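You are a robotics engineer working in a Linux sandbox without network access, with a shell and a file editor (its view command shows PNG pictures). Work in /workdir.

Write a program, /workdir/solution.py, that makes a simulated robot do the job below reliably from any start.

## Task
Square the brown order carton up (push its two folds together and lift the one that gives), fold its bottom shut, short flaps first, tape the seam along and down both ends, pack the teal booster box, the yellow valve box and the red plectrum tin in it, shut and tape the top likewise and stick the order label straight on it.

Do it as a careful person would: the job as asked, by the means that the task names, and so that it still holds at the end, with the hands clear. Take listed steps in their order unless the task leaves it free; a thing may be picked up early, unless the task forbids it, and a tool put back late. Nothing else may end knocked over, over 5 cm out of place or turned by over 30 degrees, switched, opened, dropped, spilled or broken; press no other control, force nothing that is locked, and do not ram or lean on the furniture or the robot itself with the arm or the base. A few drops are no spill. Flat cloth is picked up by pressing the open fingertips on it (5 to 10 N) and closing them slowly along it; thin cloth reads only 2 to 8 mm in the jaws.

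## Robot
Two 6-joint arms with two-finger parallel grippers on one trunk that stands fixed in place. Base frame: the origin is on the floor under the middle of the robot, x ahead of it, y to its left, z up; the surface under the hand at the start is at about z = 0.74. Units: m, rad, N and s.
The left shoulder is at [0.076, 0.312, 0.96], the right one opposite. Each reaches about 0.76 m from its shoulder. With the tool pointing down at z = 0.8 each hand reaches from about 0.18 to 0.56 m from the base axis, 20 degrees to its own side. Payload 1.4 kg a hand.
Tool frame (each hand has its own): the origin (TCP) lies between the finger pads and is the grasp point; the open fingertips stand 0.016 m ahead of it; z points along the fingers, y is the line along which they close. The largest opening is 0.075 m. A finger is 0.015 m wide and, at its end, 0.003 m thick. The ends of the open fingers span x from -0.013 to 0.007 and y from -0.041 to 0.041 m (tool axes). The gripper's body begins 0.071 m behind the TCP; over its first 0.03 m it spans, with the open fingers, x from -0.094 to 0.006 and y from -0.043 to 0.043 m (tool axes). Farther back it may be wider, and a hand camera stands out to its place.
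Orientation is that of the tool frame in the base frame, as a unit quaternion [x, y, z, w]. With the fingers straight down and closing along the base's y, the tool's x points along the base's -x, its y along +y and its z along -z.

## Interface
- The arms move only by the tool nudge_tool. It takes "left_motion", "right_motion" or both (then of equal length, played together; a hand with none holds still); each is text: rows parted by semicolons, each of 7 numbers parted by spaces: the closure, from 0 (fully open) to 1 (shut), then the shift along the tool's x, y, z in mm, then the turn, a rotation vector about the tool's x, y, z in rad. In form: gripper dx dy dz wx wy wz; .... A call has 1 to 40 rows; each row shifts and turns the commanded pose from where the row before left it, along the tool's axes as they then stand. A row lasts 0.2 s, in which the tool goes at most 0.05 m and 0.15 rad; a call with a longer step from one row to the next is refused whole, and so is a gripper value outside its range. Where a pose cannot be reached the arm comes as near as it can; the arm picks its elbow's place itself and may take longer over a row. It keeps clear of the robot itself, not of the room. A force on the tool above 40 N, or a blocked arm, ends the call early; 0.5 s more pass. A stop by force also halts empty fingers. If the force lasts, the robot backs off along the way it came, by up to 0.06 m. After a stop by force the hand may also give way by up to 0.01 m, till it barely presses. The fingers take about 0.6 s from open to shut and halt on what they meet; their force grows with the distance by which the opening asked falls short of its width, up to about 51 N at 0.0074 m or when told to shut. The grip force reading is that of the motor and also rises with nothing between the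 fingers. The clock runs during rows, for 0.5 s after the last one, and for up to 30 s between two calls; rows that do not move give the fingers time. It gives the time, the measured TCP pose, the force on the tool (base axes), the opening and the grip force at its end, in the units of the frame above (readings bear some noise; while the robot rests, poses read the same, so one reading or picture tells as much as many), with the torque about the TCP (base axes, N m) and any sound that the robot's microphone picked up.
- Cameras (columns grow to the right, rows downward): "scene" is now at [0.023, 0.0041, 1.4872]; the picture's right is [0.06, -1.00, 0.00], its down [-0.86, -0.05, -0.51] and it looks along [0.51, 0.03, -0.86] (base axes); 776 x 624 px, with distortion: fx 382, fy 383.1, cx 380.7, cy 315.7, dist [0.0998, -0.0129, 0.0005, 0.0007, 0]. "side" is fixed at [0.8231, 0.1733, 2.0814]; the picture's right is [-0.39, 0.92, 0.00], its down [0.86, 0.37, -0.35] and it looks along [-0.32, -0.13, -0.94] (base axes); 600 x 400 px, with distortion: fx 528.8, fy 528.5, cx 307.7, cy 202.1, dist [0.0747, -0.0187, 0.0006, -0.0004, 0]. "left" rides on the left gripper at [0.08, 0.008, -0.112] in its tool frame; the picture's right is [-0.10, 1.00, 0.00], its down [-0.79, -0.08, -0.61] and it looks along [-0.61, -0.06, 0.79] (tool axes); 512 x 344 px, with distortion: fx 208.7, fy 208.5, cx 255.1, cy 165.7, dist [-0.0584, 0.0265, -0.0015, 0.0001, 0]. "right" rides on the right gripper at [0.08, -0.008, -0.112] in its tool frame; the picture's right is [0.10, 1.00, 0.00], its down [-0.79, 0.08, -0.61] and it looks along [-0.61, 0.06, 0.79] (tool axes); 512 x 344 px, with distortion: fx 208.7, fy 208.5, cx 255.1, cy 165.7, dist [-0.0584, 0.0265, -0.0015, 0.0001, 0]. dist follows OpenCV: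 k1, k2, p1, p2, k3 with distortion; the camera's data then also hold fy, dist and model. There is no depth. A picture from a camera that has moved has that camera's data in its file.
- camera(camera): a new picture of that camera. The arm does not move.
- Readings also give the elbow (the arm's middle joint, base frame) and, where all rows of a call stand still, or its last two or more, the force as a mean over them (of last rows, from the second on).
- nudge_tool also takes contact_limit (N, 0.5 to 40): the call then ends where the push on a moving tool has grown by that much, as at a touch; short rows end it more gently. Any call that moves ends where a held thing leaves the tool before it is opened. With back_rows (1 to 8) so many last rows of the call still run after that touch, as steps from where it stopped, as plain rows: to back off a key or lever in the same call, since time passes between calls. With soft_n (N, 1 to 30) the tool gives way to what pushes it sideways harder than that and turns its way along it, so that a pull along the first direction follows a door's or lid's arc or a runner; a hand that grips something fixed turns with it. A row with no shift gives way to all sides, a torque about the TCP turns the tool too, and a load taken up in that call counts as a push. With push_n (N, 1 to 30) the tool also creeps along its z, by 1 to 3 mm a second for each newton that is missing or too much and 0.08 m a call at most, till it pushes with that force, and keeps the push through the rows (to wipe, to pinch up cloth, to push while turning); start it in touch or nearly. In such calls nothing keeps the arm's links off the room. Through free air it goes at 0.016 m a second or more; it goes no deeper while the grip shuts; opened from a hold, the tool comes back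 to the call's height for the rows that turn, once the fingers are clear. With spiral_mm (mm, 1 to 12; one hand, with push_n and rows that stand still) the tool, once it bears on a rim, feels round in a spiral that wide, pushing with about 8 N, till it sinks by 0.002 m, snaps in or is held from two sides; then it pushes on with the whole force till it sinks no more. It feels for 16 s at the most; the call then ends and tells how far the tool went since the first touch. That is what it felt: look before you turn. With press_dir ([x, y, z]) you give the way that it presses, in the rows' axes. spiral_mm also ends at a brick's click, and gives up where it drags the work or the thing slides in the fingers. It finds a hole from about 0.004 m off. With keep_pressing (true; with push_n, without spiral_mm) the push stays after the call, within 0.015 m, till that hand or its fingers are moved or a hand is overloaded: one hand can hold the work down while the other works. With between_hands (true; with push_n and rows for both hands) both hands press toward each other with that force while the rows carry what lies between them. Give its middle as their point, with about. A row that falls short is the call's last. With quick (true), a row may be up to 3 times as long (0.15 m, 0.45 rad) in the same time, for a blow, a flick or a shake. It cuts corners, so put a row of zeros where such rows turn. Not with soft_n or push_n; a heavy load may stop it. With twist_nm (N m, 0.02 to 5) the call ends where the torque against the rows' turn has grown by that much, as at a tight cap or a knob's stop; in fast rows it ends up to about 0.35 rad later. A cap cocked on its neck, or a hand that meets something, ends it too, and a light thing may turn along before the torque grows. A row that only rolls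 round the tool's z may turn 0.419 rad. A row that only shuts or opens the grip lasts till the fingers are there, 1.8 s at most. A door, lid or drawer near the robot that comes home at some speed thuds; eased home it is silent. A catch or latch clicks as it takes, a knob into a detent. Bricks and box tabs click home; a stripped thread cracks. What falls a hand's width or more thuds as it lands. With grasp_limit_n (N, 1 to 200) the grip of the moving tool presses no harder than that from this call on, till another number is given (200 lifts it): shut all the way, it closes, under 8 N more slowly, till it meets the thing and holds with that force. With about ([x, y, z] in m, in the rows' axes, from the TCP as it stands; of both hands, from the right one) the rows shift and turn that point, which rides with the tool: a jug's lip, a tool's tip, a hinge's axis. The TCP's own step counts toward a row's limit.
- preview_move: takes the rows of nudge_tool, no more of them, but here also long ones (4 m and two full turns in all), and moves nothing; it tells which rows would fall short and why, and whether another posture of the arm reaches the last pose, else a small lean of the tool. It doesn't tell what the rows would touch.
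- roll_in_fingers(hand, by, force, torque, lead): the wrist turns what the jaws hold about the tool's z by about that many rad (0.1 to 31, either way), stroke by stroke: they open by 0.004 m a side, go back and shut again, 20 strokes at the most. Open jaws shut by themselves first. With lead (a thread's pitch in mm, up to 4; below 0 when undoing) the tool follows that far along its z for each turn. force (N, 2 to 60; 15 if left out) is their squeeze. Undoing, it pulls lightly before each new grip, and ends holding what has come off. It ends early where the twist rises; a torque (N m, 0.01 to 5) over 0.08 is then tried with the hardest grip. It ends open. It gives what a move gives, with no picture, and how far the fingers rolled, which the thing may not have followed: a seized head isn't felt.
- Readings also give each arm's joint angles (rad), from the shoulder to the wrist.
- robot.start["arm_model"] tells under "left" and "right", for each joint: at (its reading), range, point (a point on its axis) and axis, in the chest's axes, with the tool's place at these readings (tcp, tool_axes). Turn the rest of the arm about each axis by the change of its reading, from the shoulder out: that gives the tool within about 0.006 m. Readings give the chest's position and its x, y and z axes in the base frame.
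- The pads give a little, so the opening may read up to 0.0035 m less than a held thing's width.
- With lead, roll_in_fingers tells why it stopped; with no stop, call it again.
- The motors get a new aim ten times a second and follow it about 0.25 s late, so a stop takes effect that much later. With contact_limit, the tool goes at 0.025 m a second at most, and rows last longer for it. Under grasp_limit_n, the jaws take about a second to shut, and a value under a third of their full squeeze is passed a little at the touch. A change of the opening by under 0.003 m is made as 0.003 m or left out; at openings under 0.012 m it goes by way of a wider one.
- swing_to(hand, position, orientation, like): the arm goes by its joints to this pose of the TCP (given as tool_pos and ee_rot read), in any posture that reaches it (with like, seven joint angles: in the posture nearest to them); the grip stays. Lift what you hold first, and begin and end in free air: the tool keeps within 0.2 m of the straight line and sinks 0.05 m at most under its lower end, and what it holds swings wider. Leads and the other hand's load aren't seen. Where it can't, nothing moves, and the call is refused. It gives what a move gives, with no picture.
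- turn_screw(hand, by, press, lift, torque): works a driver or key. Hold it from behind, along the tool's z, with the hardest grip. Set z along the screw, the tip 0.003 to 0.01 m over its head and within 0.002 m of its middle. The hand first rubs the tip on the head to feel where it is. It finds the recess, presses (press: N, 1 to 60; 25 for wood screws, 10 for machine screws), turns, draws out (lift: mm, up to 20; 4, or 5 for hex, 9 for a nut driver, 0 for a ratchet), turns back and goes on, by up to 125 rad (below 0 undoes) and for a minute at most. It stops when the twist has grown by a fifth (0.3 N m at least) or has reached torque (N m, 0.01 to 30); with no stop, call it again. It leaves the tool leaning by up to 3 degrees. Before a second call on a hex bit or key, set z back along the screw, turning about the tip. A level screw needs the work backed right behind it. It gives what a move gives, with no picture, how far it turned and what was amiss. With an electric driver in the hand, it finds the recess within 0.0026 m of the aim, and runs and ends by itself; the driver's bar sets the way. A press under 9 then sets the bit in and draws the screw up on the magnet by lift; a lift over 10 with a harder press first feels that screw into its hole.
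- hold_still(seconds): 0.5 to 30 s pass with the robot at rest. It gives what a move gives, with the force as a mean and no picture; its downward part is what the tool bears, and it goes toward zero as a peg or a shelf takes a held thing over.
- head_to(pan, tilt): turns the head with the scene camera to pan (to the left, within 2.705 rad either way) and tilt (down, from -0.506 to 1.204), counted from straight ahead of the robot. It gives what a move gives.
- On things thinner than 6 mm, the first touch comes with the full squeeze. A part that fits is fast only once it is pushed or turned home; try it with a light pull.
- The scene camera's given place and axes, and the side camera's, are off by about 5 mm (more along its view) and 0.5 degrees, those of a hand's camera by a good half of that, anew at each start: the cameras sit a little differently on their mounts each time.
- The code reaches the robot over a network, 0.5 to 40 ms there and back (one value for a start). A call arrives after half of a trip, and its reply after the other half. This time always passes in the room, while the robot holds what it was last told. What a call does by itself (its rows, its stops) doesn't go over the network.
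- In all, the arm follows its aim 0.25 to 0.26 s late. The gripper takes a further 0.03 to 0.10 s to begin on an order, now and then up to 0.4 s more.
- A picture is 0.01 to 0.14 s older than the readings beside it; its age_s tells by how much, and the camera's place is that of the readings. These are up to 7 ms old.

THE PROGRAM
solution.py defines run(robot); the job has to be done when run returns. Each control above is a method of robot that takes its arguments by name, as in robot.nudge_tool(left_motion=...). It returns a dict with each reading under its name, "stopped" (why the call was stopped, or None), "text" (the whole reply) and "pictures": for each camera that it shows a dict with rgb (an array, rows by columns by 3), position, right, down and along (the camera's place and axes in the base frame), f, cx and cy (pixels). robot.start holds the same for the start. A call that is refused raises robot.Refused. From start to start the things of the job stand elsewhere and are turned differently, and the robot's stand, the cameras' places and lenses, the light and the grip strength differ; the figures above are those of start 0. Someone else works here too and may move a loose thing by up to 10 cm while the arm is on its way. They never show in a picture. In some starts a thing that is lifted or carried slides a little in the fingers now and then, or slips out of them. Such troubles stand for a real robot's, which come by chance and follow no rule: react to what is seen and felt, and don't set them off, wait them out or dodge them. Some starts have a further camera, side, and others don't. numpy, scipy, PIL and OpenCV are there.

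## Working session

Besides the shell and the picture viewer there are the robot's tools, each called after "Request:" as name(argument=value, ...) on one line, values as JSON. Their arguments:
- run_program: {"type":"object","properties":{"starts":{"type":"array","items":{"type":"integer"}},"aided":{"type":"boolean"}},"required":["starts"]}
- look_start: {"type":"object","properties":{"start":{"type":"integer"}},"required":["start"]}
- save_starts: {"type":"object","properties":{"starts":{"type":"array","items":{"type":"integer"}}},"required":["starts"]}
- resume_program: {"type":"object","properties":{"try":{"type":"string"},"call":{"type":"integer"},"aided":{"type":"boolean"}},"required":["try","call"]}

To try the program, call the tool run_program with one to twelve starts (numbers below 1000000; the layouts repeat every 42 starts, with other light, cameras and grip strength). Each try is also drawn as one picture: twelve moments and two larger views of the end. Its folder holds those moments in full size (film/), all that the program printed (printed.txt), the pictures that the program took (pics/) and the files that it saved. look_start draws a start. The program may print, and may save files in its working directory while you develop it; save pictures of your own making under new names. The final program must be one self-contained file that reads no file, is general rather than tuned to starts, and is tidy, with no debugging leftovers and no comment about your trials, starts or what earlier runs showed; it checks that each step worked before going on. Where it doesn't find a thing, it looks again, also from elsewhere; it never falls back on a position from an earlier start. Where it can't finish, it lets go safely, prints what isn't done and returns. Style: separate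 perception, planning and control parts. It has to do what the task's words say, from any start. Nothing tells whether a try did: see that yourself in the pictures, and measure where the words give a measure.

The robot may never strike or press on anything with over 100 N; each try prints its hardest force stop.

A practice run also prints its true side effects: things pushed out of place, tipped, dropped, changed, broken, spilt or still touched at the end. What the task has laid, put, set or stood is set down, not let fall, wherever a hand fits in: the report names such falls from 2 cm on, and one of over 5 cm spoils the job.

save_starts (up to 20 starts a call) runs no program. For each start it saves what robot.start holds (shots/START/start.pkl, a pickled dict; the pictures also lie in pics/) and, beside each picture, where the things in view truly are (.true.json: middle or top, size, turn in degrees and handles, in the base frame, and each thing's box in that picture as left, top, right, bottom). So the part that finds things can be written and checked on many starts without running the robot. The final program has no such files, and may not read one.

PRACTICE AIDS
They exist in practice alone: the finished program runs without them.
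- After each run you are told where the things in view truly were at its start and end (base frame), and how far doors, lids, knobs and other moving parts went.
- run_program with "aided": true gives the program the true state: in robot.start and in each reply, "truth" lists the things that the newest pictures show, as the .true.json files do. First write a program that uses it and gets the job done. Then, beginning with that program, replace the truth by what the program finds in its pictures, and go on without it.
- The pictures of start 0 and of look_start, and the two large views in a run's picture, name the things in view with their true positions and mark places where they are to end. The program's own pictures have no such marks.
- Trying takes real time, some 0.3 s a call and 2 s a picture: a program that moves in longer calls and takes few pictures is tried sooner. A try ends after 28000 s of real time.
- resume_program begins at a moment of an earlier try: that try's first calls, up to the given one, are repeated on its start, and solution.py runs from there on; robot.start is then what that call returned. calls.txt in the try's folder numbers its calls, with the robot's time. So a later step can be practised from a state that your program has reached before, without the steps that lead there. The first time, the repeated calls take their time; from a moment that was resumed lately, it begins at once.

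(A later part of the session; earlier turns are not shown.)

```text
truly, parts that move: brown order carton back bottom flap turns from 90 (shut) to 0 (open) degrees: 0 at the start, -14.4 to 90.5 on the way, 90 at the end; brown order carton front bottom flap turns from 90 (shut) to 0 (open) degrees: 0 at the start, -0.9 to 90.5 on the way, 90 at the end; kitchen scale tare button slides from 0 (shut) to 2 (open) mm: -0 at the start, -0 to -0 on the way, -0 at the end; brown order carton back wall turns from 90 (shut) to 0 (open) degrees: 178 at the start, 45 to 178 on the way, 92.5 at the end; brown order carton left bottom flap turns from 90 (shut) to 0 (open) degrees: 0 at the start, 0 to 160.5 on the way, 89.7 at the end; brown order carton left wall turns from 90 (shut) to 0 (open) degrees: 2 at the start, 2 to 135 on the way, 87.5 at the end; brown order carton back top flap turns from 90 (shut) to 0 (open) degrees: 0 at the start, -1.7 to 90.3 on the way, 90.1 at the end; brown order carton front top flap turns from 90 (shut) to 0 (open) degrees: 0 at the start, -1.5 to 90.4 on the way, 90.2 at the end
The carton is packed, taped and labelled.

start 1027: the program ran to its end; ended at 1150 s after 859 calls; force stops 0; side effects: none; picture: runs/095_start1027/film.png
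truly, at the start (base frame, m): brown order carton middle [0.412, -0.028, 0.742], turned -86.0 degrees; teal booster box middle [0.494, 0.273, 0.765], turned 104.0 degrees; brown order carton inside top [0.367, -0.031, 0.818], turned -86.0 degrees; yellow valve box middle [0.413, 0.254, 0.764], turned 104.0 degrees; red plectrum tin middle [0.333, 0.234, 0.755], turned 104.0 degrees; order label middle [0.621, -0.208, 0.815], turned -105.0 degrees; order tray middle [0.414, 0.254, 0.746], turned 104.0 degrees; brown order carton front bottom flap middle [0.323, -0.033, 0.742], turned to 0.0 degrees (shut 90.0, open 0.0); brown order carton left bottom flap middle [0.325, 0.002, 0.748], turned to 0.0 degrees (shut 90.0, open 0.0); brown order carton back bottom flap middle [0.332, -0.183, 0.751], turned to 0.0 degrees (shut 90.0, open 0.0); brown order carton right bottom flap middle [0.338, -0.218, 0.744], turned to -0.0 degrees (shut 90.0, open 0.0); brown order carton left wall middle [0.409, 0.007, 0.748], turned to 2.0 degrees (shut 90.0, open 0.0); brown order carton back wall middle [0.421, -0.177, 0.751], turned to 178.0 degrees (shut 90.0, open 0.0); brown order carton right wall middle [0.423, -0.213, 0.744], turned to 2.0 degrees (shut 90.0, open 0.0); brown order carton left top flap middle [0.494, 0.012, 0.748], turned to 0.0 degrees (shut 90.0, open 0.0); brown order carton front top flap middle [0.5, -0.022, 0.742], turned to 0.0 degrees (shut 90.0, open 0.0)
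truly, at the end (base frame, m): brown order carton middle [0.412, -0.043, 0.792], turned 167.0 degrees; teal booster box middle [0.406, 0.073, 0.767], turned 167.0 degrees; brown order carton inside top [0.429, 0.032, 0.748], turned 167.0 degrees; yellow valve box middle [0.373, -0.002, 0.767], turned 174.0 degrees; red plectrum tin middle [0.477, -0.014, 0.758], turned 168.0 degrees; order label middle [0.417, 0.003, 0.845], turned -103.0 degrees; cress seedling middle [0.2, -0.72, 0.913], turned 80.0 degrees; kitchen scale tare button middle [0.494, 0.545, 0.899], slid to -0.0 (shut 0.0, open 0.002); red tape gun middle [0.447, -0.386, 0.769], turned 1.0 degrees; order tray middle [0.414, 0.254, 0.746], turned 104.0 degrees; kitchen scale middle [0.58, 0.6, 0.889], turned -90.0 degrees; heated propagator warmth selector middle [0.4, -0.821, 0.894], turned to 0.0 degrees (shut 0.0, open 150.0); brown order carton right top flap middle [0.354, 0.05, 0.839], turned to 89.9 degrees (shut 90.0, open 0.0)
truly, parts that move: brown order carton front bottom flap turns from 90 (shut) to 0 (open) degrees: 0 at the start, -0.8 to 90.6 on the way, 90 at the end; brown order carton left bottom flap turns from 90 (shut) to 0 (open) degrees: 0 at the start, 0 to 159 on the way, 89.7 at the end; brown order carton back bottom flap turns from 90 (shut) to 0 (open) degrees: 0 at the start, -14.8 to 90.5 on the way, 90 at the end; brown order carton right bottom flap turns from 90 (shut) to 0 (open) degrees: -0 at the start, -0 to 158.6 on the way, 89.7 at the end; brown order carton left wall turns from 90 (shut) to 0 (open) degrees: 2 at the start, 2 to 135 on the way, 87.4 at the end; brown order carton back wall turns from 90 (shut) to 0 (open) degrees: 178 at the start, 45 to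 178 on the way, 92.6 at the end; brown order carton right wall turns from 90 (shut) to 0 (open) degrees: 2 at the start, 2 to 135 on the way, 87.4 at the end; brown order carton left top flap turns from 90 (shut) to 0 (open) degrees: 0 at the start, 0 to 150.1 on the way, 90 at the end
The carton is packed, taped and labelled.

start 1028: the program ran to its end; ended at 1239 s after 881 calls; force stops 0; side effects: none; picture: runs/095_start1028/film.png
truly, at the start (base frame, m): brown order carton middle [0.361, 0.001, 0.742], turned -89.0 degrees; teal booster box middle [0.365, 0.31, 0.765], turned -96.0 degrees; brown order carton inside top [0.316, 0.0, 0.818], turned -89.0 degrees; yellow valve box middle [0.448, 0.302, 0.764], turned -96.0 degrees; red plectrum tin middle [0.53, 0.294, 0.755], turned -96.0 degrees; order label middle [0.636, -0.255, 0.815], turned -94.0 degrees; brown order carton back bottom flap middle [0.275, -0.15, 0.751], turned to 0.0 degrees (shut 90.0, open 0.0); brown order carton front bottom flap middle [0.272, -0.001, 0.742], turned to 0.0 degrees (shut 90.0, open 0.0); brown order carton back wall middle [0.364, -0.149, 0.751], turned to 178.0 degrees (shut 90.0, open 0.0); brown order carton left bottom flap middle [0.275, 0.035, 0.748], turned to 0.0 degrees (shut 90.0, open 0.0); brown order carton left wall middle [0.36, 0.036, 0.748], turned to 2.0 degrees (shut 90.0, open 0.0); kitchen scale tare button middle [0.494, 0.545, 0.899], slid to -0.0 (shut 0.0, open 0.002); brown order carton back top flap middle [0.453, -0.147, 0.751], turned to 0.0 degrees (shut 90.0, open 0.0); brown order carton front top flap middle [0.449, 0.003, 0.742], turned to 0.0 degrees (shut 90.0, open 0.0); brown order carton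 left top flap middle [0.445, 0.038, 0.748], turned to 0.0 degrees (shut 90.0, open 0.0); kitchen scale middle [0.58, 0.6, 0.889], turned -90.0 degrees
truly, at the end (base frame, m): brown order carton middle [0.399, -0.091, 0.792], turned 154.0 degrees; teal booster box middle [0.425, 0.022, 0.767], turned -27.0 degrees; brown order carton inside top [0.433, -0.023, 0.748], turned 154.0 degrees; yellow valve box middle [0.375, -0.043, 0.767], turned -21.0 degrees; red plectrum tin middle [0.477, -0.082, 0.758], turned 156.0 degrees; order label middle [0.421, -0.045, 0.846], turned -117.0 degrees; cress seedling middle [0.2, -0.72, 0.913], turned 80.0 degrees; kitchen scale tare button middle [0.494, 0.545, 0.899], slid to -0.0 (shut 0.0, open 0.002); red tape gun middle [0.441, -0.398, 0.769], turned -1.0 degrees; order tray middle [0.447, 0.302, 0.746], turned -96.0 degrees; kitchen scale middle [0.58, 0.6, 0.889], turned -90.0 degrees; heated propagator warmth selector middle [0.4, -0.821, 0.894], turned to 0.0 degrees (shut 0.0, open 150.0)
truly, parts that move: brown order carton back bottom flap turns from 90 (shut) to 0 (open) degrees: 0 at the start, -14.9 to 90.5 on the way, 90 at the end; brown order carton front bottom flap turns from 90 (shut) to 0 (open) degrees: 0 at the start, -0.8 to 90.6 on the way, 90 at the end; brown order carton back wall turns from 90 (shut) to 0 (open) degrees: 178 at the start, 45 to 178 on the way, 91 at the end; brown order carton left bottom flap turns from 90 (shut) to 0 (open) degrees: 0 at the start, 0 to 156.5 on the way, 89.7 at the end; brown order carton left wall turns from 90 (shut) to 0 (open) degrees: 2 at the start, 2 to 135 on the way, 89 at the end; kitchen scale tare button slides from 0 (shut) to 2 (open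) mm: -0 at the start, -0 to -0 on the way, -0 at the end; brown order carton back top flap turns from 90 (shut) to 0 (open) degrees: 0 at the start, -1.4 to 90.3 on the way, 90.1 at the end; brown order carton front top flap turns from 90 (shut) to 0 (open) degrees: 0 at the start, -1.5 to 90.4 on the way, 90.2 at the end
The carton is packed, taped and labelled.

start 1029: the program ran to its end; ended at 1181 s after 867 calls; force stops 0; side effects: none; picture: runs/095_start1029/film.png
truly, at the start (base frame, m): brown order carton middle [0.385, 0.046, 0.742], turned -110.0 degrees; teal booster box middle [0.486, 0.321, 0.765], turned 95.0 degrees; brown order carton inside top [0.343, 0.061, 0.818], turned -110.0 degrees; yellow valve box middle [0.403, 0.314, 0.764], turned 95.0 degrees; red plectrum tin middle [0.321, 0.307, 0.755], turned 95.0 degrees; order label middle [0.603, -0.09, 0.815], turned -109.0 degrees; order tray middle [0.404, 0.314, 0.746], turned 95.0 degrees; cress seedling middle [0.2, -0.62, 0.913], turned 80.0 degrees; red tape gun middle [0.446, -0.3, 0.769], turned 0.0 degrees; brown order carton left bottom flap middle [0.317, 0.108, 0.748], turned to 0.0 degrees (shut 90.0, open 0.0); brown order carton left wall middle [0.397, 0.079, 0.748], turned to 2.0 degrees (shut 90.0, open 0.0); brown order carton front bottom flap middle [0.302, 0.076, 0.742], turned to 0.0 degrees (shut 90.0, open 0.0); brown order carton right top flap middle [0.403, -0.157, 0.744], turned to -0.0 degrees (shut 90.0, open 0.0); brown order carton left top flap middle [0.477, 0.05, 0.748], turned to 0.0 degrees (shut 90.0, open 0.0); brown order carton right wall middle [0.323, -0.128, 0.744], turned to 2.0 degrees (shut 90.0, open 0.0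); heated propagator warmth selector middle [0.4, -0.721, 0.894], turned to 0.0 degrees (shut 0.0, open 150.0)
truly, at the end (base frame, m): brown order carton middle [0.383, 0.068, 0.792], turned -171.0 degrees; teal booster box middle [0.335, 0.174, 0.767], turned -170.0 degrees; brown order carton inside top [0.371, 0.143, 0.748], turned -171.0 degrees; yellow valve box middle [0.327, 0.092, 0.767], turned -166.0 degrees; red plectrum tin middle [0.437, 0.121, 0.758], turned -168.0 degrees; order label middle [0.373, 0.119, 0.845], turned -80.0 degrees; cress seedling middle [0.2, -0.62, 0.913], turned 80.0 degrees; brown order carton back top flap middle [0.359, 0.18, 0.843], turned to 90.1 degrees (shut 90.0, open 0.0); brown order carton back wall middle [0.353, 0.218, 0.792], turned to 92.3 degrees (shut 90.0, open 0.0); order tray middle [0.404, 0.314, 0.746], turned 95.0 degrees; heated propagator warmth selector middle [0.4, -0.721, 0.894], turned to 0.0 degrees (shut 0.0, open 150.0); kitchen scale tare button middle [0.494, 0.645, 0.899], slid to -0.0 (shut 0.0, open 0.002); brown order carton right top flap middle [0.295, 0.132, 0.839], turned to 89.9 degrees (shut 90.0, open 0.0); moisture meter middle [-0.131, -0.618, 0.873], turned 170.0 degrees; red tape gun middle [0.437, -0.298, 0.769], turned 0.0 degrees; brown order carton right wall middle [0.257, 0.125, 0.792], turned to 87.7 degrees (shut 90.0, open 0.0)
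truly, parts that move: brown order carton left bottom flap turns from 90 (shut) to 0 (open) degrees: 0 at the start, 0 to 151.3 on the way, 89.7 at the end; brown order carton left wall turns from 90 (shut) to 0 (open) degrees: 2 at the start, 2 to 135 on the way, 87.7 at the end; brown order carton front bottom flap turns from 90 (shut) to 0 (open) degrees: 0 at the start, -0.9 to 90.4 on the way, 90 at the end; brown order carton right top flap turns from 90 (shut) to 0 (open) degrees: -0 at the start, -1.5 to 129.7 on the way, 89.9 at the end; brown order carton left top flap turns from 90 (shut) to 0 (open) degrees: 0 at the start, 0 to 155.2 on the way, 93.1 at the end; brown order carton right wall turns from 90 (shut) to 0 (open) degrees: 2 at the start, 2 to 92.5 on the way, 87.7 at the end; heated propagator warmth selector turns from 0 (shut) to 150 (open) degrees: 0 at the start, 0 to 0 on the way, 0 at the end; heated propagator lamp switch turns from 0 (shut) to 48 (open) degrees: -0 at the start, -0 to -0 on the way, -0 at the end
The carton is packed, taped and labelled.

start 1030: the program ran to its end; ended at 1249 s after 960 calls; force stops 0; side effects: none; picture: runs/095_start1030/film.png
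truly, at the start (base frame, m): brown order carton middle [0.404, 0.011, 0.742], turned -83.0 degrees; teal booster box middle [0.482, 0.261, 0.765], turned 69.0 degrees; brown order carton inside top [0.359, 0.005, 0.818], turned -83.0 degrees; yellow valve box middle [0.405, 0.291, 0.764], turned 69.0 degrees; red plectrum tin middle [0.329, 0.321, 0.755], turned 69.0 degrees; order label middle [0.61, -0.235, 0.815], turned -82.0 degrees; kitchen scale tare button middle [0.444, 0.595, 0.899], slid to -0.0 (shut 0.0, open 0.002); brown order carton back bottom flap middle [0.334, -0.149, 0.751], turned to 0.0 degrees (shut 90.0, open 0.0); brown order carton front bottom flap middle [0.316, 0.0, 0.742], turned to 0.0 degrees (shut 90.0, open 0.0); brown order carton left bottom flap middle [0.315, 0.035, 0.748], turned to 0.0 degrees (shut 90.0, open 0.0); brown order carton right bottom flap middle [0.342, -0.183, 0.744], turned to -0.0 degrees (shut 90.0, open 0.0); brown order carton back wall middle [0.422, -0.138, 0.751], turned to 178.0 degrees (shut 90.0, open 0.0); brown order carton left wall middle [0.399, 0.046, 0.748], turned to 2.0 degrees (shut 90.0, open 0.0); brown order carton right wall middle [0.426, -0.173, 0.744], turned to 2.0 degrees (shut 90.0, open 0.0); brown order carton back top flap middle [0.51, -0.127, 0.751], turned to 0.0 degrees (shut 90.0, open 0.0); kitchen scale middle [0.53, 0.65, 0.889], turned -90.0 degrees
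truly, at the end (base frame, m): brown order carton middle [0.393, -0.091, 0.792], turned 155.0 degrees; teal booster box middle [0.41, 0.024, 0.768], turned 158.0 degrees; brown order carton inside top [0.425, -0.021, 0.748], turned 155.0 degrees; yellow valve box middle [0.366, -0.041, 0.767], turned 158.0 degrees; red plectrum tin middle [0.469, -0.079, 0.758], turned -24.0 degrees; order label middle [0.41, -0.05, 0.845], turned -115.0 degrees; cress seedling middle [0.15, -0.67, 0.913], turned 80.0 degrees; kitchen scale tare button middle [0.444, 0.595, 0.899], slid to -0.0 (shut 0.0, open 0.002); red tape gun middle [0.395, -0.334, 0.769], turned 3.0 degrees; order tray middle [0.406, 0.291, 0.746], turned 69.0 degrees; heated propagator warmth selector middle [0.35, -0.771, 0.894], turned to 0.0 degrees (shut 0.0, open 150.0); kitchen scale middle [0.53, 0.65, 0.889], turned -90.0 degrees; heated propagator lamp switch middle [0.43, -0.764, 0.885], turned to -0.0 degrees (shut 0.0, open 48.0)
truly, parts that move: kitchen scale tare button slides from 0 (shut) to 2 (open) mm: -0 at the start, -0 to -0 on the way, -0 at the end; brown order carton back bottom flap turns from 90 (shut) to 0 (open) degrees: 0 at the start, -13.9 to 90.3 on the way, 90 at the end; brown order carton front bottom flap turns from 90 (shut) to 0 (open) degrees: 0 at the start, -1.1 to 90.3 on the way, 90 at the end; brown order carton left bottom flap turns from 90 (shut) to 0 (open) degrees: 0 at the start, 0 to 146.2 on the way, 89.7 at the end; brown order carton right bottom flap turns from 90 (shut) to 0 (open) degrees: -0 at the start, -0 to 151.6 on the way, 89.7 at the end; brown order carton back wall turns from 90 (shut) to 0 (open) degrees: 178 at the start, 45 to 178 on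 the way, 92.5 at the end; brown order carton left wall turns from 90 (shut) to 0 (open) degrees: 2 at the start, 2 to 135 on the way, 87.5 at the end; brown order carton right wall turns from 90 (shut) to 0 (open) degrees: 2 at the start, 2 to 135 on the way, 87.5 at the end
Setback at 160 s: the fingertip slipped over the fold.
Setback at 219 s: the flat carton does not open.
The carton is packed, taped and labelled.

start 1031: the program ran to its end; ended at 1220 s after 876 calls; force stops 0; side effects: none; picture: runs/095_start1031/film.png
truly, at the start (base frame, m): brown order carton middle [0.476, -0.048, 0.742], turned -90.0 degrees; teal booster box middle [0.504, 0.287, 0.765], turned 103.0 degrees; brown order carton inside top [0.431, -0.049, 0.818], turned -90.0 degrees; yellow valve box middle [0.423, 0.268, 0.764], turned 103.0 degrees; red plectrum tin middle [0.343, 0.249, 0.755], turned 103.0 degrees; order label middle [0.658, -0.216, 0.815], turned -92.0 degrees; kitchen scale tare button middle [0.544, 0.545, 0.899], slid to -0.0 (shut 0.0, open 0.002); brown order carton front bottom flap middle [0.387, -0.049, 0.742], turned to 0.0 degrees (shut 90.0, open 0.0); brown order carton left bottom flap middle [0.39, -0.014, 0.748], turned to 0.0 degrees (shut 90.0, open 0.0); brown order carton back bottom flap middle [0.388, -0.199, 0.751], turned to 0.0 degrees (shut 90.0, open 0.0); brown order carton right bottom flap middle [0.392, -0.234, 0.744], turned to -0.0 degrees (shut 90.0, open 0.0); kitchen scale middle [0.63, 0.6, 0.889], turned -90.0 degrees; brown order carton left wall middle [0.475, -0.013, 0.748], turned to 2.0 degrees (shut 90.0, open 0.0); brown order carton back wall middle [0.476, -0.198, 0.751], turned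 to 178.0 degrees (shut 90.0, open 0.0); order tray middle [0.424, 0.268, 0.746], turned 103.0 degrees; brown order carton right wall middle [0.477, -0.234, 0.744], turned to 2.0 degrees (shut 90.0, open 0.0)
truly, at the end (base frame, m): brown order carton middle [0.418, -0.082, 0.792], turned 163.0 degrees; teal booster box middle [0.418, 0.032, 0.768], turned 162.0 degrees; brown order carton inside top [0.441, -0.008, 0.748], turned 163.0 degrees; yellow valve box middle [0.377, -0.032, 0.767], turned 164.0 degrees; red plectrum tin middle [0.487, -0.057, 0.758], turned 164.0 degrees; order label middle [0.434, -0.037, 0.846], turned -107.0 degrees; cress seedling middle [0.25, -0.72, 0.913], turned 80.0 degrees; kitchen scale tare button middle [0.544, 0.545, 0.899], slid to -0.0 (shut 0.0, open 0.002); order tray middle [0.425, 0.268, 0.746], turned 103.0 degrees; red tape gun middle [0.503, -0.383, 0.769], turned -3.0 degrees
truly, parts that move: kitchen scale tare button slides from 0 (shut) to 2 (open) mm: -0 at the start, -0 to -0 on the way, -0 at the end; brown order carton front bottom flap turns from 90 (shut) to 0 (open) degrees: 0 at the start, -0.7 to 90.4 on the way, 90 at the end; brown order carton left bottom flap turns from 90 (shut) to 0 (open) degrees: 0 at the start, 0 to 151.7 on the way, 89.7 at the end; brown order carton back bottom flap turns from 90 (shut) to 0 (open) degrees: 0 at the start, -12.9 to 90.5 on the way, 90 at the end; brown order carton right bottom flap turns from 90 (shut) to 0 (open) degrees: -0 at the start, -0 to 159.9 on the way, 89.7 at the end; brown order carton left wall turns from 90 (shut) to 0 (open) degrees: 2 at the start, 2 to 135 on the way, 87.4 at the end; brown order carton back wall turns from 90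 (shut) to 0 (open) degrees: 178 at the start, 45 to 178 on the way, 92.6 at the end; brown order carton right wall turns from 90 (shut) to 0 (open) degrees: 2 at the start, 2 to 135 on the way, 87.4 at the end
The carton is packed, taped and labelled.

start 1032: the program ran to its end; ended at 935 s after 636 calls; force stops 0; side effects: none; picture: runs/095_start1032/film.png
truly, at the start (base frame, m): brown order carton middle [0.443, -0.028, 0.742], turned -96.0 degrees; teal booster box middle [0.353, 0.281, 0.765], turned -122.0 degrees; brown order carton inside top [0.399, -0.023, 0.818], turned -96.0 degrees; yellow valve box middle [0.424, 0.237, 0.764], turned -122.0 degrees; red plectrum tin middle [0.494, 0.194, 0.755], turned -122.0 degrees; order label middle [0.671, -0.228, 0.815], turned -91.0 degrees; order tray middle [0.423, 0.238, 0.746], turned -122.0 degrees; brown order carton back bottom flap middle [0.34, -0.168, 0.751], turned to 0.0 degrees (shut 90.0, open 0.0); brown order carton right bottom flap middle [0.341, -0.204, 0.744], turned to -0.0 degrees (shut 90.0, open 0.0); brown order carton back wall middle [0.429, -0.177, 0.751], turned to 178.0 degrees (shut 90.0, open 0.0); brown order carton left bottom flap middle [0.362, 0.016, 0.748], turned to 0.0 degrees (shut 90.0, open 0.0); brown order carton front bottom flap middle [0.355, -0.019, 0.742], turned to 0.0 degrees (shut 90.0, open 0.0); brown order carton left wall middle [0.447, 0.007, 0.748], turned to 2.0 degrees (shut 90.0, open 0.0); brown order carton back top flap middle [0.517, -0.186, 0.751], turned to 0.0 degrees (shut 90.0, open 0.0); brown order carton left top flap middle [0.531, -0.001, 0.748], turned to 0.0 degrees (shut 90.0, open 0.0); brown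 order carton front top flap middle [0.532, -0.037, 0.742], turned to 0.0 degrees (shut 90.0, open 0.0)
truly, at the end (base frame, m): brown order carton middle [0.379, -0.095, 0.866], turned -31.0 degrees; teal booster box middle [0.353, 0.281, 0.765], turned -122.0 degrees; brown order carton inside top [0.418, -0.029, 0.911], turned -31.0 degrees; yellow valve box middle [0.424, 0.237, 0.764], turned -122.0 degrees; red plectrum tin middle [0.494, 0.194, 0.755], turned -122.0 degrees; order label middle [0.671, -0.228, 0.815], turned -91.0 degrees; cress seedling middle [0.25, -0.72, 0.913], turned 80.0 degrees; kitchen scale tare button middle [0.544, 0.545, 0.899], slid to -0.0 (shut 0.0, open 0.002); red tape gun middle [0.494, -0.4, 0.769], turned -1.0 degrees; order tray middle [0.423, 0.238, 0.746], turned -122.0 degrees; moisture meter middle [-0.081, -0.718, 0.873], turned 170.0 degrees; brown order carton front bottom flap middle [0.394, -0.069, 0.94], turned to 53.0 degrees (shut 90.0, open 0.0); brown order carton front top flap middle [0.379, -0.094, 0.778], turned to 2.1 degrees (shut 90.0, open 0.0)
truly, parts that move: brown order carton back bottom flap turns from 90 (shut) to 0 (open) degrees: 0 at the start, -17.2 to 90.5 on the way, 53.2 at the end; brown order carton right bottom flap turns from 90 (shut) to 0 (open) degrees: -0 at the start, -0 to 161.4 on the way, 96.9 at the end; brown order carton back wall turns from 90 (shut) to 0 (open) degrees: 178 at the start, 45 to 178 on the way, 92.6 at the end; brown order carton left bottom flap turns from 90 (shut) to 0 (open) degrees: 0 at the start, 0 to 156.3 on the way, 93.8 at the end; brown order carton front bottom flap turns from 90 (shut) to 0 (open) degrees: 0 at the start, -0.8 to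 90.4 on the way, 53 at the end; brown order carton left wall turns from 90 (shut) to 0 (open) degrees: 2 at the start, 2 to 135 on the way, 87.4 at the end; brown order carton back top flap turns from 90 (shut) to 0 (open) degrees: 0 at the start, -0.1 to 2.9 on the way, 1.1 at the end; brown order carton left top flap turns from 90 (shut) to 0 (open) degrees: 0 at the start, 0 to 3.6 on the way, 1.1 at the end
Setback at 155 s: the flat carton does not open.
Setback at 486 s: stopped in row 29 (right hand): the arm was blocked; the commanded pose is now the measured one.
Setback at 542 s: stopped in row 29 (right hand): the arm was blocked; the commanded pose is now the measured one.
Setback at 598 s: stopped in row 29 (right hand): the arm was blocked; the commanded pose is now the measured one.
Setback at 654 s: stopped in row 29 (right hand): the arm was blocked; the commanded pose is now the measured one.
Setback at 710 s: stopped in row 30 (right hand): the arm was blocked; the commanded pose is now the measured one.
Setback at 766 s: stopped in row 29 (right hand): the arm was blocked; the commanded pose is now the measured one.
Setback at 823 s: stopped in row 29 (right hand): the arm was blocked; the commanded pose is now the measured one.
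Setback at 881 s: stopped in row 29 (right hand): the arm was blocked; the commanded pose is now the measured one.
Stopped: stopped in row 29 (right hand): the arm was blocked; the commanded pose is now the measured one. Not done: taping the bottom; turning the carton over; packing the teal booster box; packing the yellow valve box; packing the red plectrum tin; folding the short flaps of the top; folding the long flaps of the top; taping the top; putting the tape gun back; sticking the label on.

start 1033: the program ran to its end; ended at 1160 s after 853 calls; force stops 0; side effects: none; picture: runs/095_start1033/film.png
truly, at the start (base frame, m): brown order carton middle [0.43, -0.047, 0.742], turned -86.0 degrees; teal booster box middle [0.301, 0.253, 0.765], turned -91.0 degrees; brown order carton inside top [0.385, -0.05, 0.818], turned -86.0 degrees; yellow valve box middle [0.384, 0.251, 0.764], turned -91.0 degrees; red plectrum tin middle [0.466, 0.249, 0.755], turned -91.0 degrees; order label middle [0.62, -0.223, 0.815], turned -104.0 degrees; red tape gun middle [0.455, -0.424, 0.769], turned 2.0 degrees; kitchen scale tare button middle [0.494, 0.495, 0.899], slid to -0.0 (shut 0.0, open 0.002); cress seedling middle [0.2, -0.77, 0.913], turned 80.0 degrees; brown order carton right bottom flap middle [0.358, -0.237, 0.744], turned to -0.0 degrees (shut 90.0, open 0.0); order tray middle [0.383, 0.251, 0.746], turned -91.0 degrees; kitchen scale middle [0.58, 0.55, 0.889], turned -90.0 degrees; brown order carton right wall middle [0.443, -0.232, 0.744], turned to 2.0 degrees (shut 90.0, open 0.0); brown order carton back bottom flap middle [0.352, -0.202, 0.751], turned to 0.0 degrees (shut 90.0, open 0.0); brown order carton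 back wall middle [0.44, -0.196, 0.751], turned to 178.0 degrees (shut 90.0, open 0.0); brown order carton right top flap middle [0.527, -0.226, 0.744], turned to -0.0 degrees (shut 90.0, open 0.0)
truly, at the end (base frame, m): brown order carton middle [0.41, -0.058, 0.792], turned 168.0 degrees; teal booster box middle [0.4, 0.055, 0.768], turned -12.0 degrees; brown order carton inside top [0.426, 0.017, 0.748], turned 168.0 degrees; yellow valve box middle [0.368, -0.016, 0.767], turned -5.0 degrees; red plectrum tin middle [0.483, -0.029, 0.758], turned 171.0 degrees; order label middle [0.412, -0.012, 0.845], turned -102.0 degrees; kitchen scale tare button middle [0.494, 0.495, 0.899], slid to -0.0 (shut 0.0, open 0.002); cress seedling middle [0.2, -0.77, 0.913], turned 80.0 degrees; red tape gun middle [0.452, -0.426, 0.769], turned 1.0 degrees; order tray middle [0.383, 0.251, 0.746], turned -91.0 degrees; kitchen scale middle [0.58, 0.55, 0.889], turned -90.0 degrees
truly, parts that move: kitchen scale tare button slides from 0 (shut) to 2 (open) mm: -0 at the start, -0 to -0 on the way, -0 at the end; brown order carton right bottom flap turns from 90 (shut) to 0 (open) degrees: -0 at the start, -0 to 150.5 on the way, 89.7 at the end; brown order carton right wall turns from 90 (shut) to 0 (open) degrees: 2 at the start, 2 to 135 on the way, 87.5 at the end; brown order carton back bottom flap turns from 90 (shut) to 0 (open) degrees: 0 at the start, -14.4 to 90.4 on the way, 90 at the end; brown order carton back wall turns from 90 (shut) to 0 (open) degrees: 178 at the start, 45 to 178 on the way, 92.5 at the end; brown order carton right top flap turns from 90 (shut) to 0 (open) degrees: -0 at the start, -2.6 to 130 on the way, 89.8 at the end; brown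 order carton left wall turns from 90 (shut) to 0 (open) degrees: 2 at the start, 2 to 135 on the way, 87.5 at the end; brown order carton left bottom flap turns from 90 (shut) to 0 (open) degrees: 0 at the start, 0 to 157 on the way, 89.7 at the end
The carton is packed, taped and labelled.

start 1034: the program ran to its end; ended at 845 s after 601 calls; force stops 0; side effects: none; picture: runs/095_start1034/film.png
truly, at the start (base frame, m): brown order carton middle [0.383, 0.041, 0.742], turned -97.0 degrees; teal booster box middle [0.329, 0.279, 0.765], turned -69.0 degrees; brown order carton inside top [0.339, 0.046, 0.818], turned -97.0 degrees; yellow valve box middle [0.407, 0.308, 0.764], turned -69.0 degrees; red plectrum tin middle [0.484, 0.337, 0.755], turned -69.0 degrees; order label middle [0.61, -0.184, 0.815], turned -78.0 degrees; brown order carton back bottom flap middle [0.278, -0.098, 0.751], turned to 0.0 degrees (shut 90.0, open 0.0); order tray middle [0.406, 0.308, 0.746], turned -69.0 degrees; brown order carton front bottom flap middle [0.295, 0.051, 0.742], turned to 0.0 degrees (shut 90.0, open 0.0); brown order carton back wall middle [0.366, -0.108, 0.751], turned to 178.0 degrees (shut 90.0, open 0.0); brown order carton left bottom flap middle [0.303, 0.085, 0.748], turned to 0.0 degrees (shut 90.0, open 0.0); brown order carton left wall middle [0.387, 0.076, 0.748], turned to 2.0 degrees (shut 90.0, open 0.0); brown order carton back top flap middle [0.454, -0.118, 0.751], turned to 0.0 degrees (shut 90.0, open 0.0); brown order carton left top flap middle [0.471, 0.066, 0.748], turned to 0.0 degrees (shut 90.0, open 0.0); brown order carton front top flap middle [0.471, 0.031, 0.742], turned to 0.0 degrees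 (shut 90.0, open 0.0); kitchen scale tare button middle [0.494, 0.595, 0.899], slid to -0.0 (shut 0.0, open 0.002)
truly, at the end (base frame, m): brown order carton middle [0.369, -0.055, 0.792], turned 153.0 degrees; teal booster box middle [0.329, 0.279, 0.765], turned -69.0 degrees; brown order carton inside top [0.403, 0.013, 0.748], turned 153.0 degrees; yellow valve box middle [0.407, 0.308, 0.764], turned -69.0 degrees; red plectrum tin middle [0.484, 0.337, 0.755], turned -69.0 degrees; order label middle [0.61, -0.184, 0.815], turned -78.0 degrees; cress seedling middle [0.2, -0.67, 0.913], turned 80.0 degrees; kitchen scale tare button middle [0.494, 0.595, 0.899], slid to -0.0 (shut 0.0, open 0.002); order tray middle [0.406, 0.308, 0.746], turned -69.0 degrees; red tape gun middle [0.44, -0.354, 0.769], turned 0.0 degrees; brown order carton right top flap middle [0.3, 0.065, 0.877], turned to -0.1 degrees (shut 90.0, open 0.0); heated propagator lamp switch middle [0.48, -0.764, 0.885], turned to -0.0 degrees (shut 0.0, open 48.0); kitchen scale middle [0.58, 0.65, 0.889], turned -90.0 degrees; brown order carton back top flap middle [0.431, 0.085, 0.881], turned to 0.7 degrees (shut 90.0, open 0.0); brown order carton front top flap middle [0.369, -0.055, 0.881], turned to -0.1 degrees (shut 90.0, open 0.0); brown order carton right wall middle [0.3, 0.065, 0.792], turned to 87.4 degrees (shut 90.0, open 0.0)
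truly, parts that move: brown order carton back bottom flap turns from 90 (shut) to 0 (open) degrees: 0 at the start, -15.2 to 90.4 on the way, 90.2 at the end; brown order carton front bottom flap turns from 90 (shut) to 0 (open) degrees: 0 at the start, -0.4 to 90.4 on the way, 90.3 at the end; brown order carton back wall turns from 90 (shut) to 0 (open) degrees: 178 at the start, 45 to 178 on the way, 92.6 at the end; brown order carton left bottom flap turns from 90 (shut) to 0 (open) degrees: 0 at the start, 0 to 155.4 on the way, 90.4 at the end; brown order carton left wall turns from 90 (shut) to 0 (open) degrees: 2 at the start, 2 to 135 on the way, 87.4 at the end; brown order carton back top flap turns from 90 (shut) to 0 (open) degrees: 0 at the start, 0 to 2 on the way, 0.7 at the end; brown order carton left top flap turns from 90 (shut) to 0 (open) degrees: 0 at the start, 0 to 3.1 on the way, 1.3 at the end; brown order carton front top flap turns from 90 (shut) to 0 (open) degrees: 0 at the start, -0.9 to 7.2 on the way, -0.1 at the end
Setback at 615 s: the teal booster box was moved.
Setback at 642 s: the teal booster box was moved.
Setback at 670 s: the teal booster box was moved.
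Setback at 698 s: the teal booster box was moved.
Setback at 726 s: the teal booster box was moved.
Setback at 754 s: the teal booster box was moved.
Setback at 783 s: the teal booster box was moved.
Setback at 811 s: the teal booster box was moved.
Stopped: the teal booster box was moved. Not done: packing the teal booster box; packing the yellow valve box; packing the red plectrum tin; folding the short flaps of the top; folding the long flaps of the top; taping the top; putting the tape gun back; sticking the label on.

start 1035: the program ran to its end; ended at 1202 s after 873 calls; force stops 0; side effects: none; picture: runs/095_start1035/film.png
truly, at the start (base frame, m): brown order carton middle [0.418, -0.037, 0.742], turned -91.0 degrees; teal booster box middle [0.394, 0.257, 0.765], turned -113.0 degrees; brown order carton inside top [0.373, -0.036, 0.818], turned -91.0 degrees; yellow valve box middle [0.471, 0.225, 0.764], turned -113.0 degrees; red plectrum tin middle [0.547, 0.193, 0.755], turned -113.0 degrees; order label middle [0.693, -0.257, 0.815], turned -80.0 degrees; brown order carton back bottom flap middle [0.326, -0.185, 0.751], turned to 0.0 degrees (shut 90.0, open 0.0); brown order carton front bottom flap middle [0.329, -0.035, 0.742], turned to 0.0 degrees (shut 90.0, open 0.0); brown order carton left bottom flap middle [0.334, 0.0, 0.748], turned to 0.0 degrees (shut 90.0, open 0.0); brown order carton right bottom flap middle [0.329, -0.22, 0.744], turned to -0.0 degrees (shut 90.0, open 0.0); kitchen scale tare button middle [0.544, 0.545, 0.899], slid to -0.0 (shut 0.0, open 0.002); brown order carton back wall middle [0.415, -0.187, 0.751], turned to 178.0 degrees (shut 90.0, open 0.0); brown order carton left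 wall middle [0.419, -0.002, 0.748], turned to 2.0 degrees (shut 90.0, open 0.0); brown order carton right wall middle [0.414, -0.222, 0.744], turned to 2.0 degrees (shut 90.0, open 0.0); brown order carton back top flap middle [0.503, -0.189, 0.751], turned to 0.0 degrees (shut 90.0, open 0.0); brown order carton front top flap middle [0.507, -0.039, 0.742], turned to 0.0 degrees (shut 90.0, open 0.0)
truly, at the end (base frame, m): brown order carton middle [0.39, -0.091, 0.792], turned 152.0 degrees; teal booster box middle [0.417, 0.023, 0.767], turned -30.0 degrees; brown order carton inside top [0.426, -0.023, 0.748], turned 152.0 degrees; yellow valve box middle [0.364, -0.041, 0.767], turned -24.0 degrees; red plectrum tin middle [0.467, -0.084, 0.758], turned 154.0 degrees; order label middle [0.411, -0.045, 0.845], turned -117.0 degrees; cress seedling middle [0.25, -0.72, 0.913], turned 80.0 degrees; kitchen scale tare button middle [0.544, 0.545, 0.899], slid to -0.0 (shut 0.0, open 0.002); red tape gun middle [0.491, -0.4, 0.769], turned -1.0 degrees; order tray middle [0.47, 0.225, 0.746], turned -113.0 degrees
truly, parts that move: brown order carton back bottom flap turns from 90 (shut) to 0 (open) degrees: 0 at the start, -12.1 to 90.4 on the way, 90 at the end; brown order carton front bottom flap turns from 90 (shut) to 0 (open) degrees: 0 at the start, -0.8 to 90.3 on the way, 90 at the end; brown order carton left bottom flap turns from 90 (shut) to 0 (open) degrees: 0 at the start, 0 to 149.8 on the way, 89.7 at the end; brown order carton right bottom flap turns from 90 (shut) to 0 (open) degrees: -0 at the start, -0 to 156.1 on the way, 89.7 at the end; kitchen scale tare button slides from 0 (shut) to 2 (open) mm: -0 at the start, -0 to -0 on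 the way, -0 at the end; brown order carton back wall turns from 90 (shut) to 0 (open) degrees: 178 at the start, 45 to 178 on the way, 92.6 at the end; brown order carton left wall turns from 90 (shut) to 0 (open) degrees: 2 at the start, 2 to 135 on the way, 87.4 at the end; brown order carton right wall turns from 90 (shut) to 0 (open) degrees: 2 at the start, 2 to 135 on the way, 87.4 at the end
The carton is packed, taped and labelled.
```

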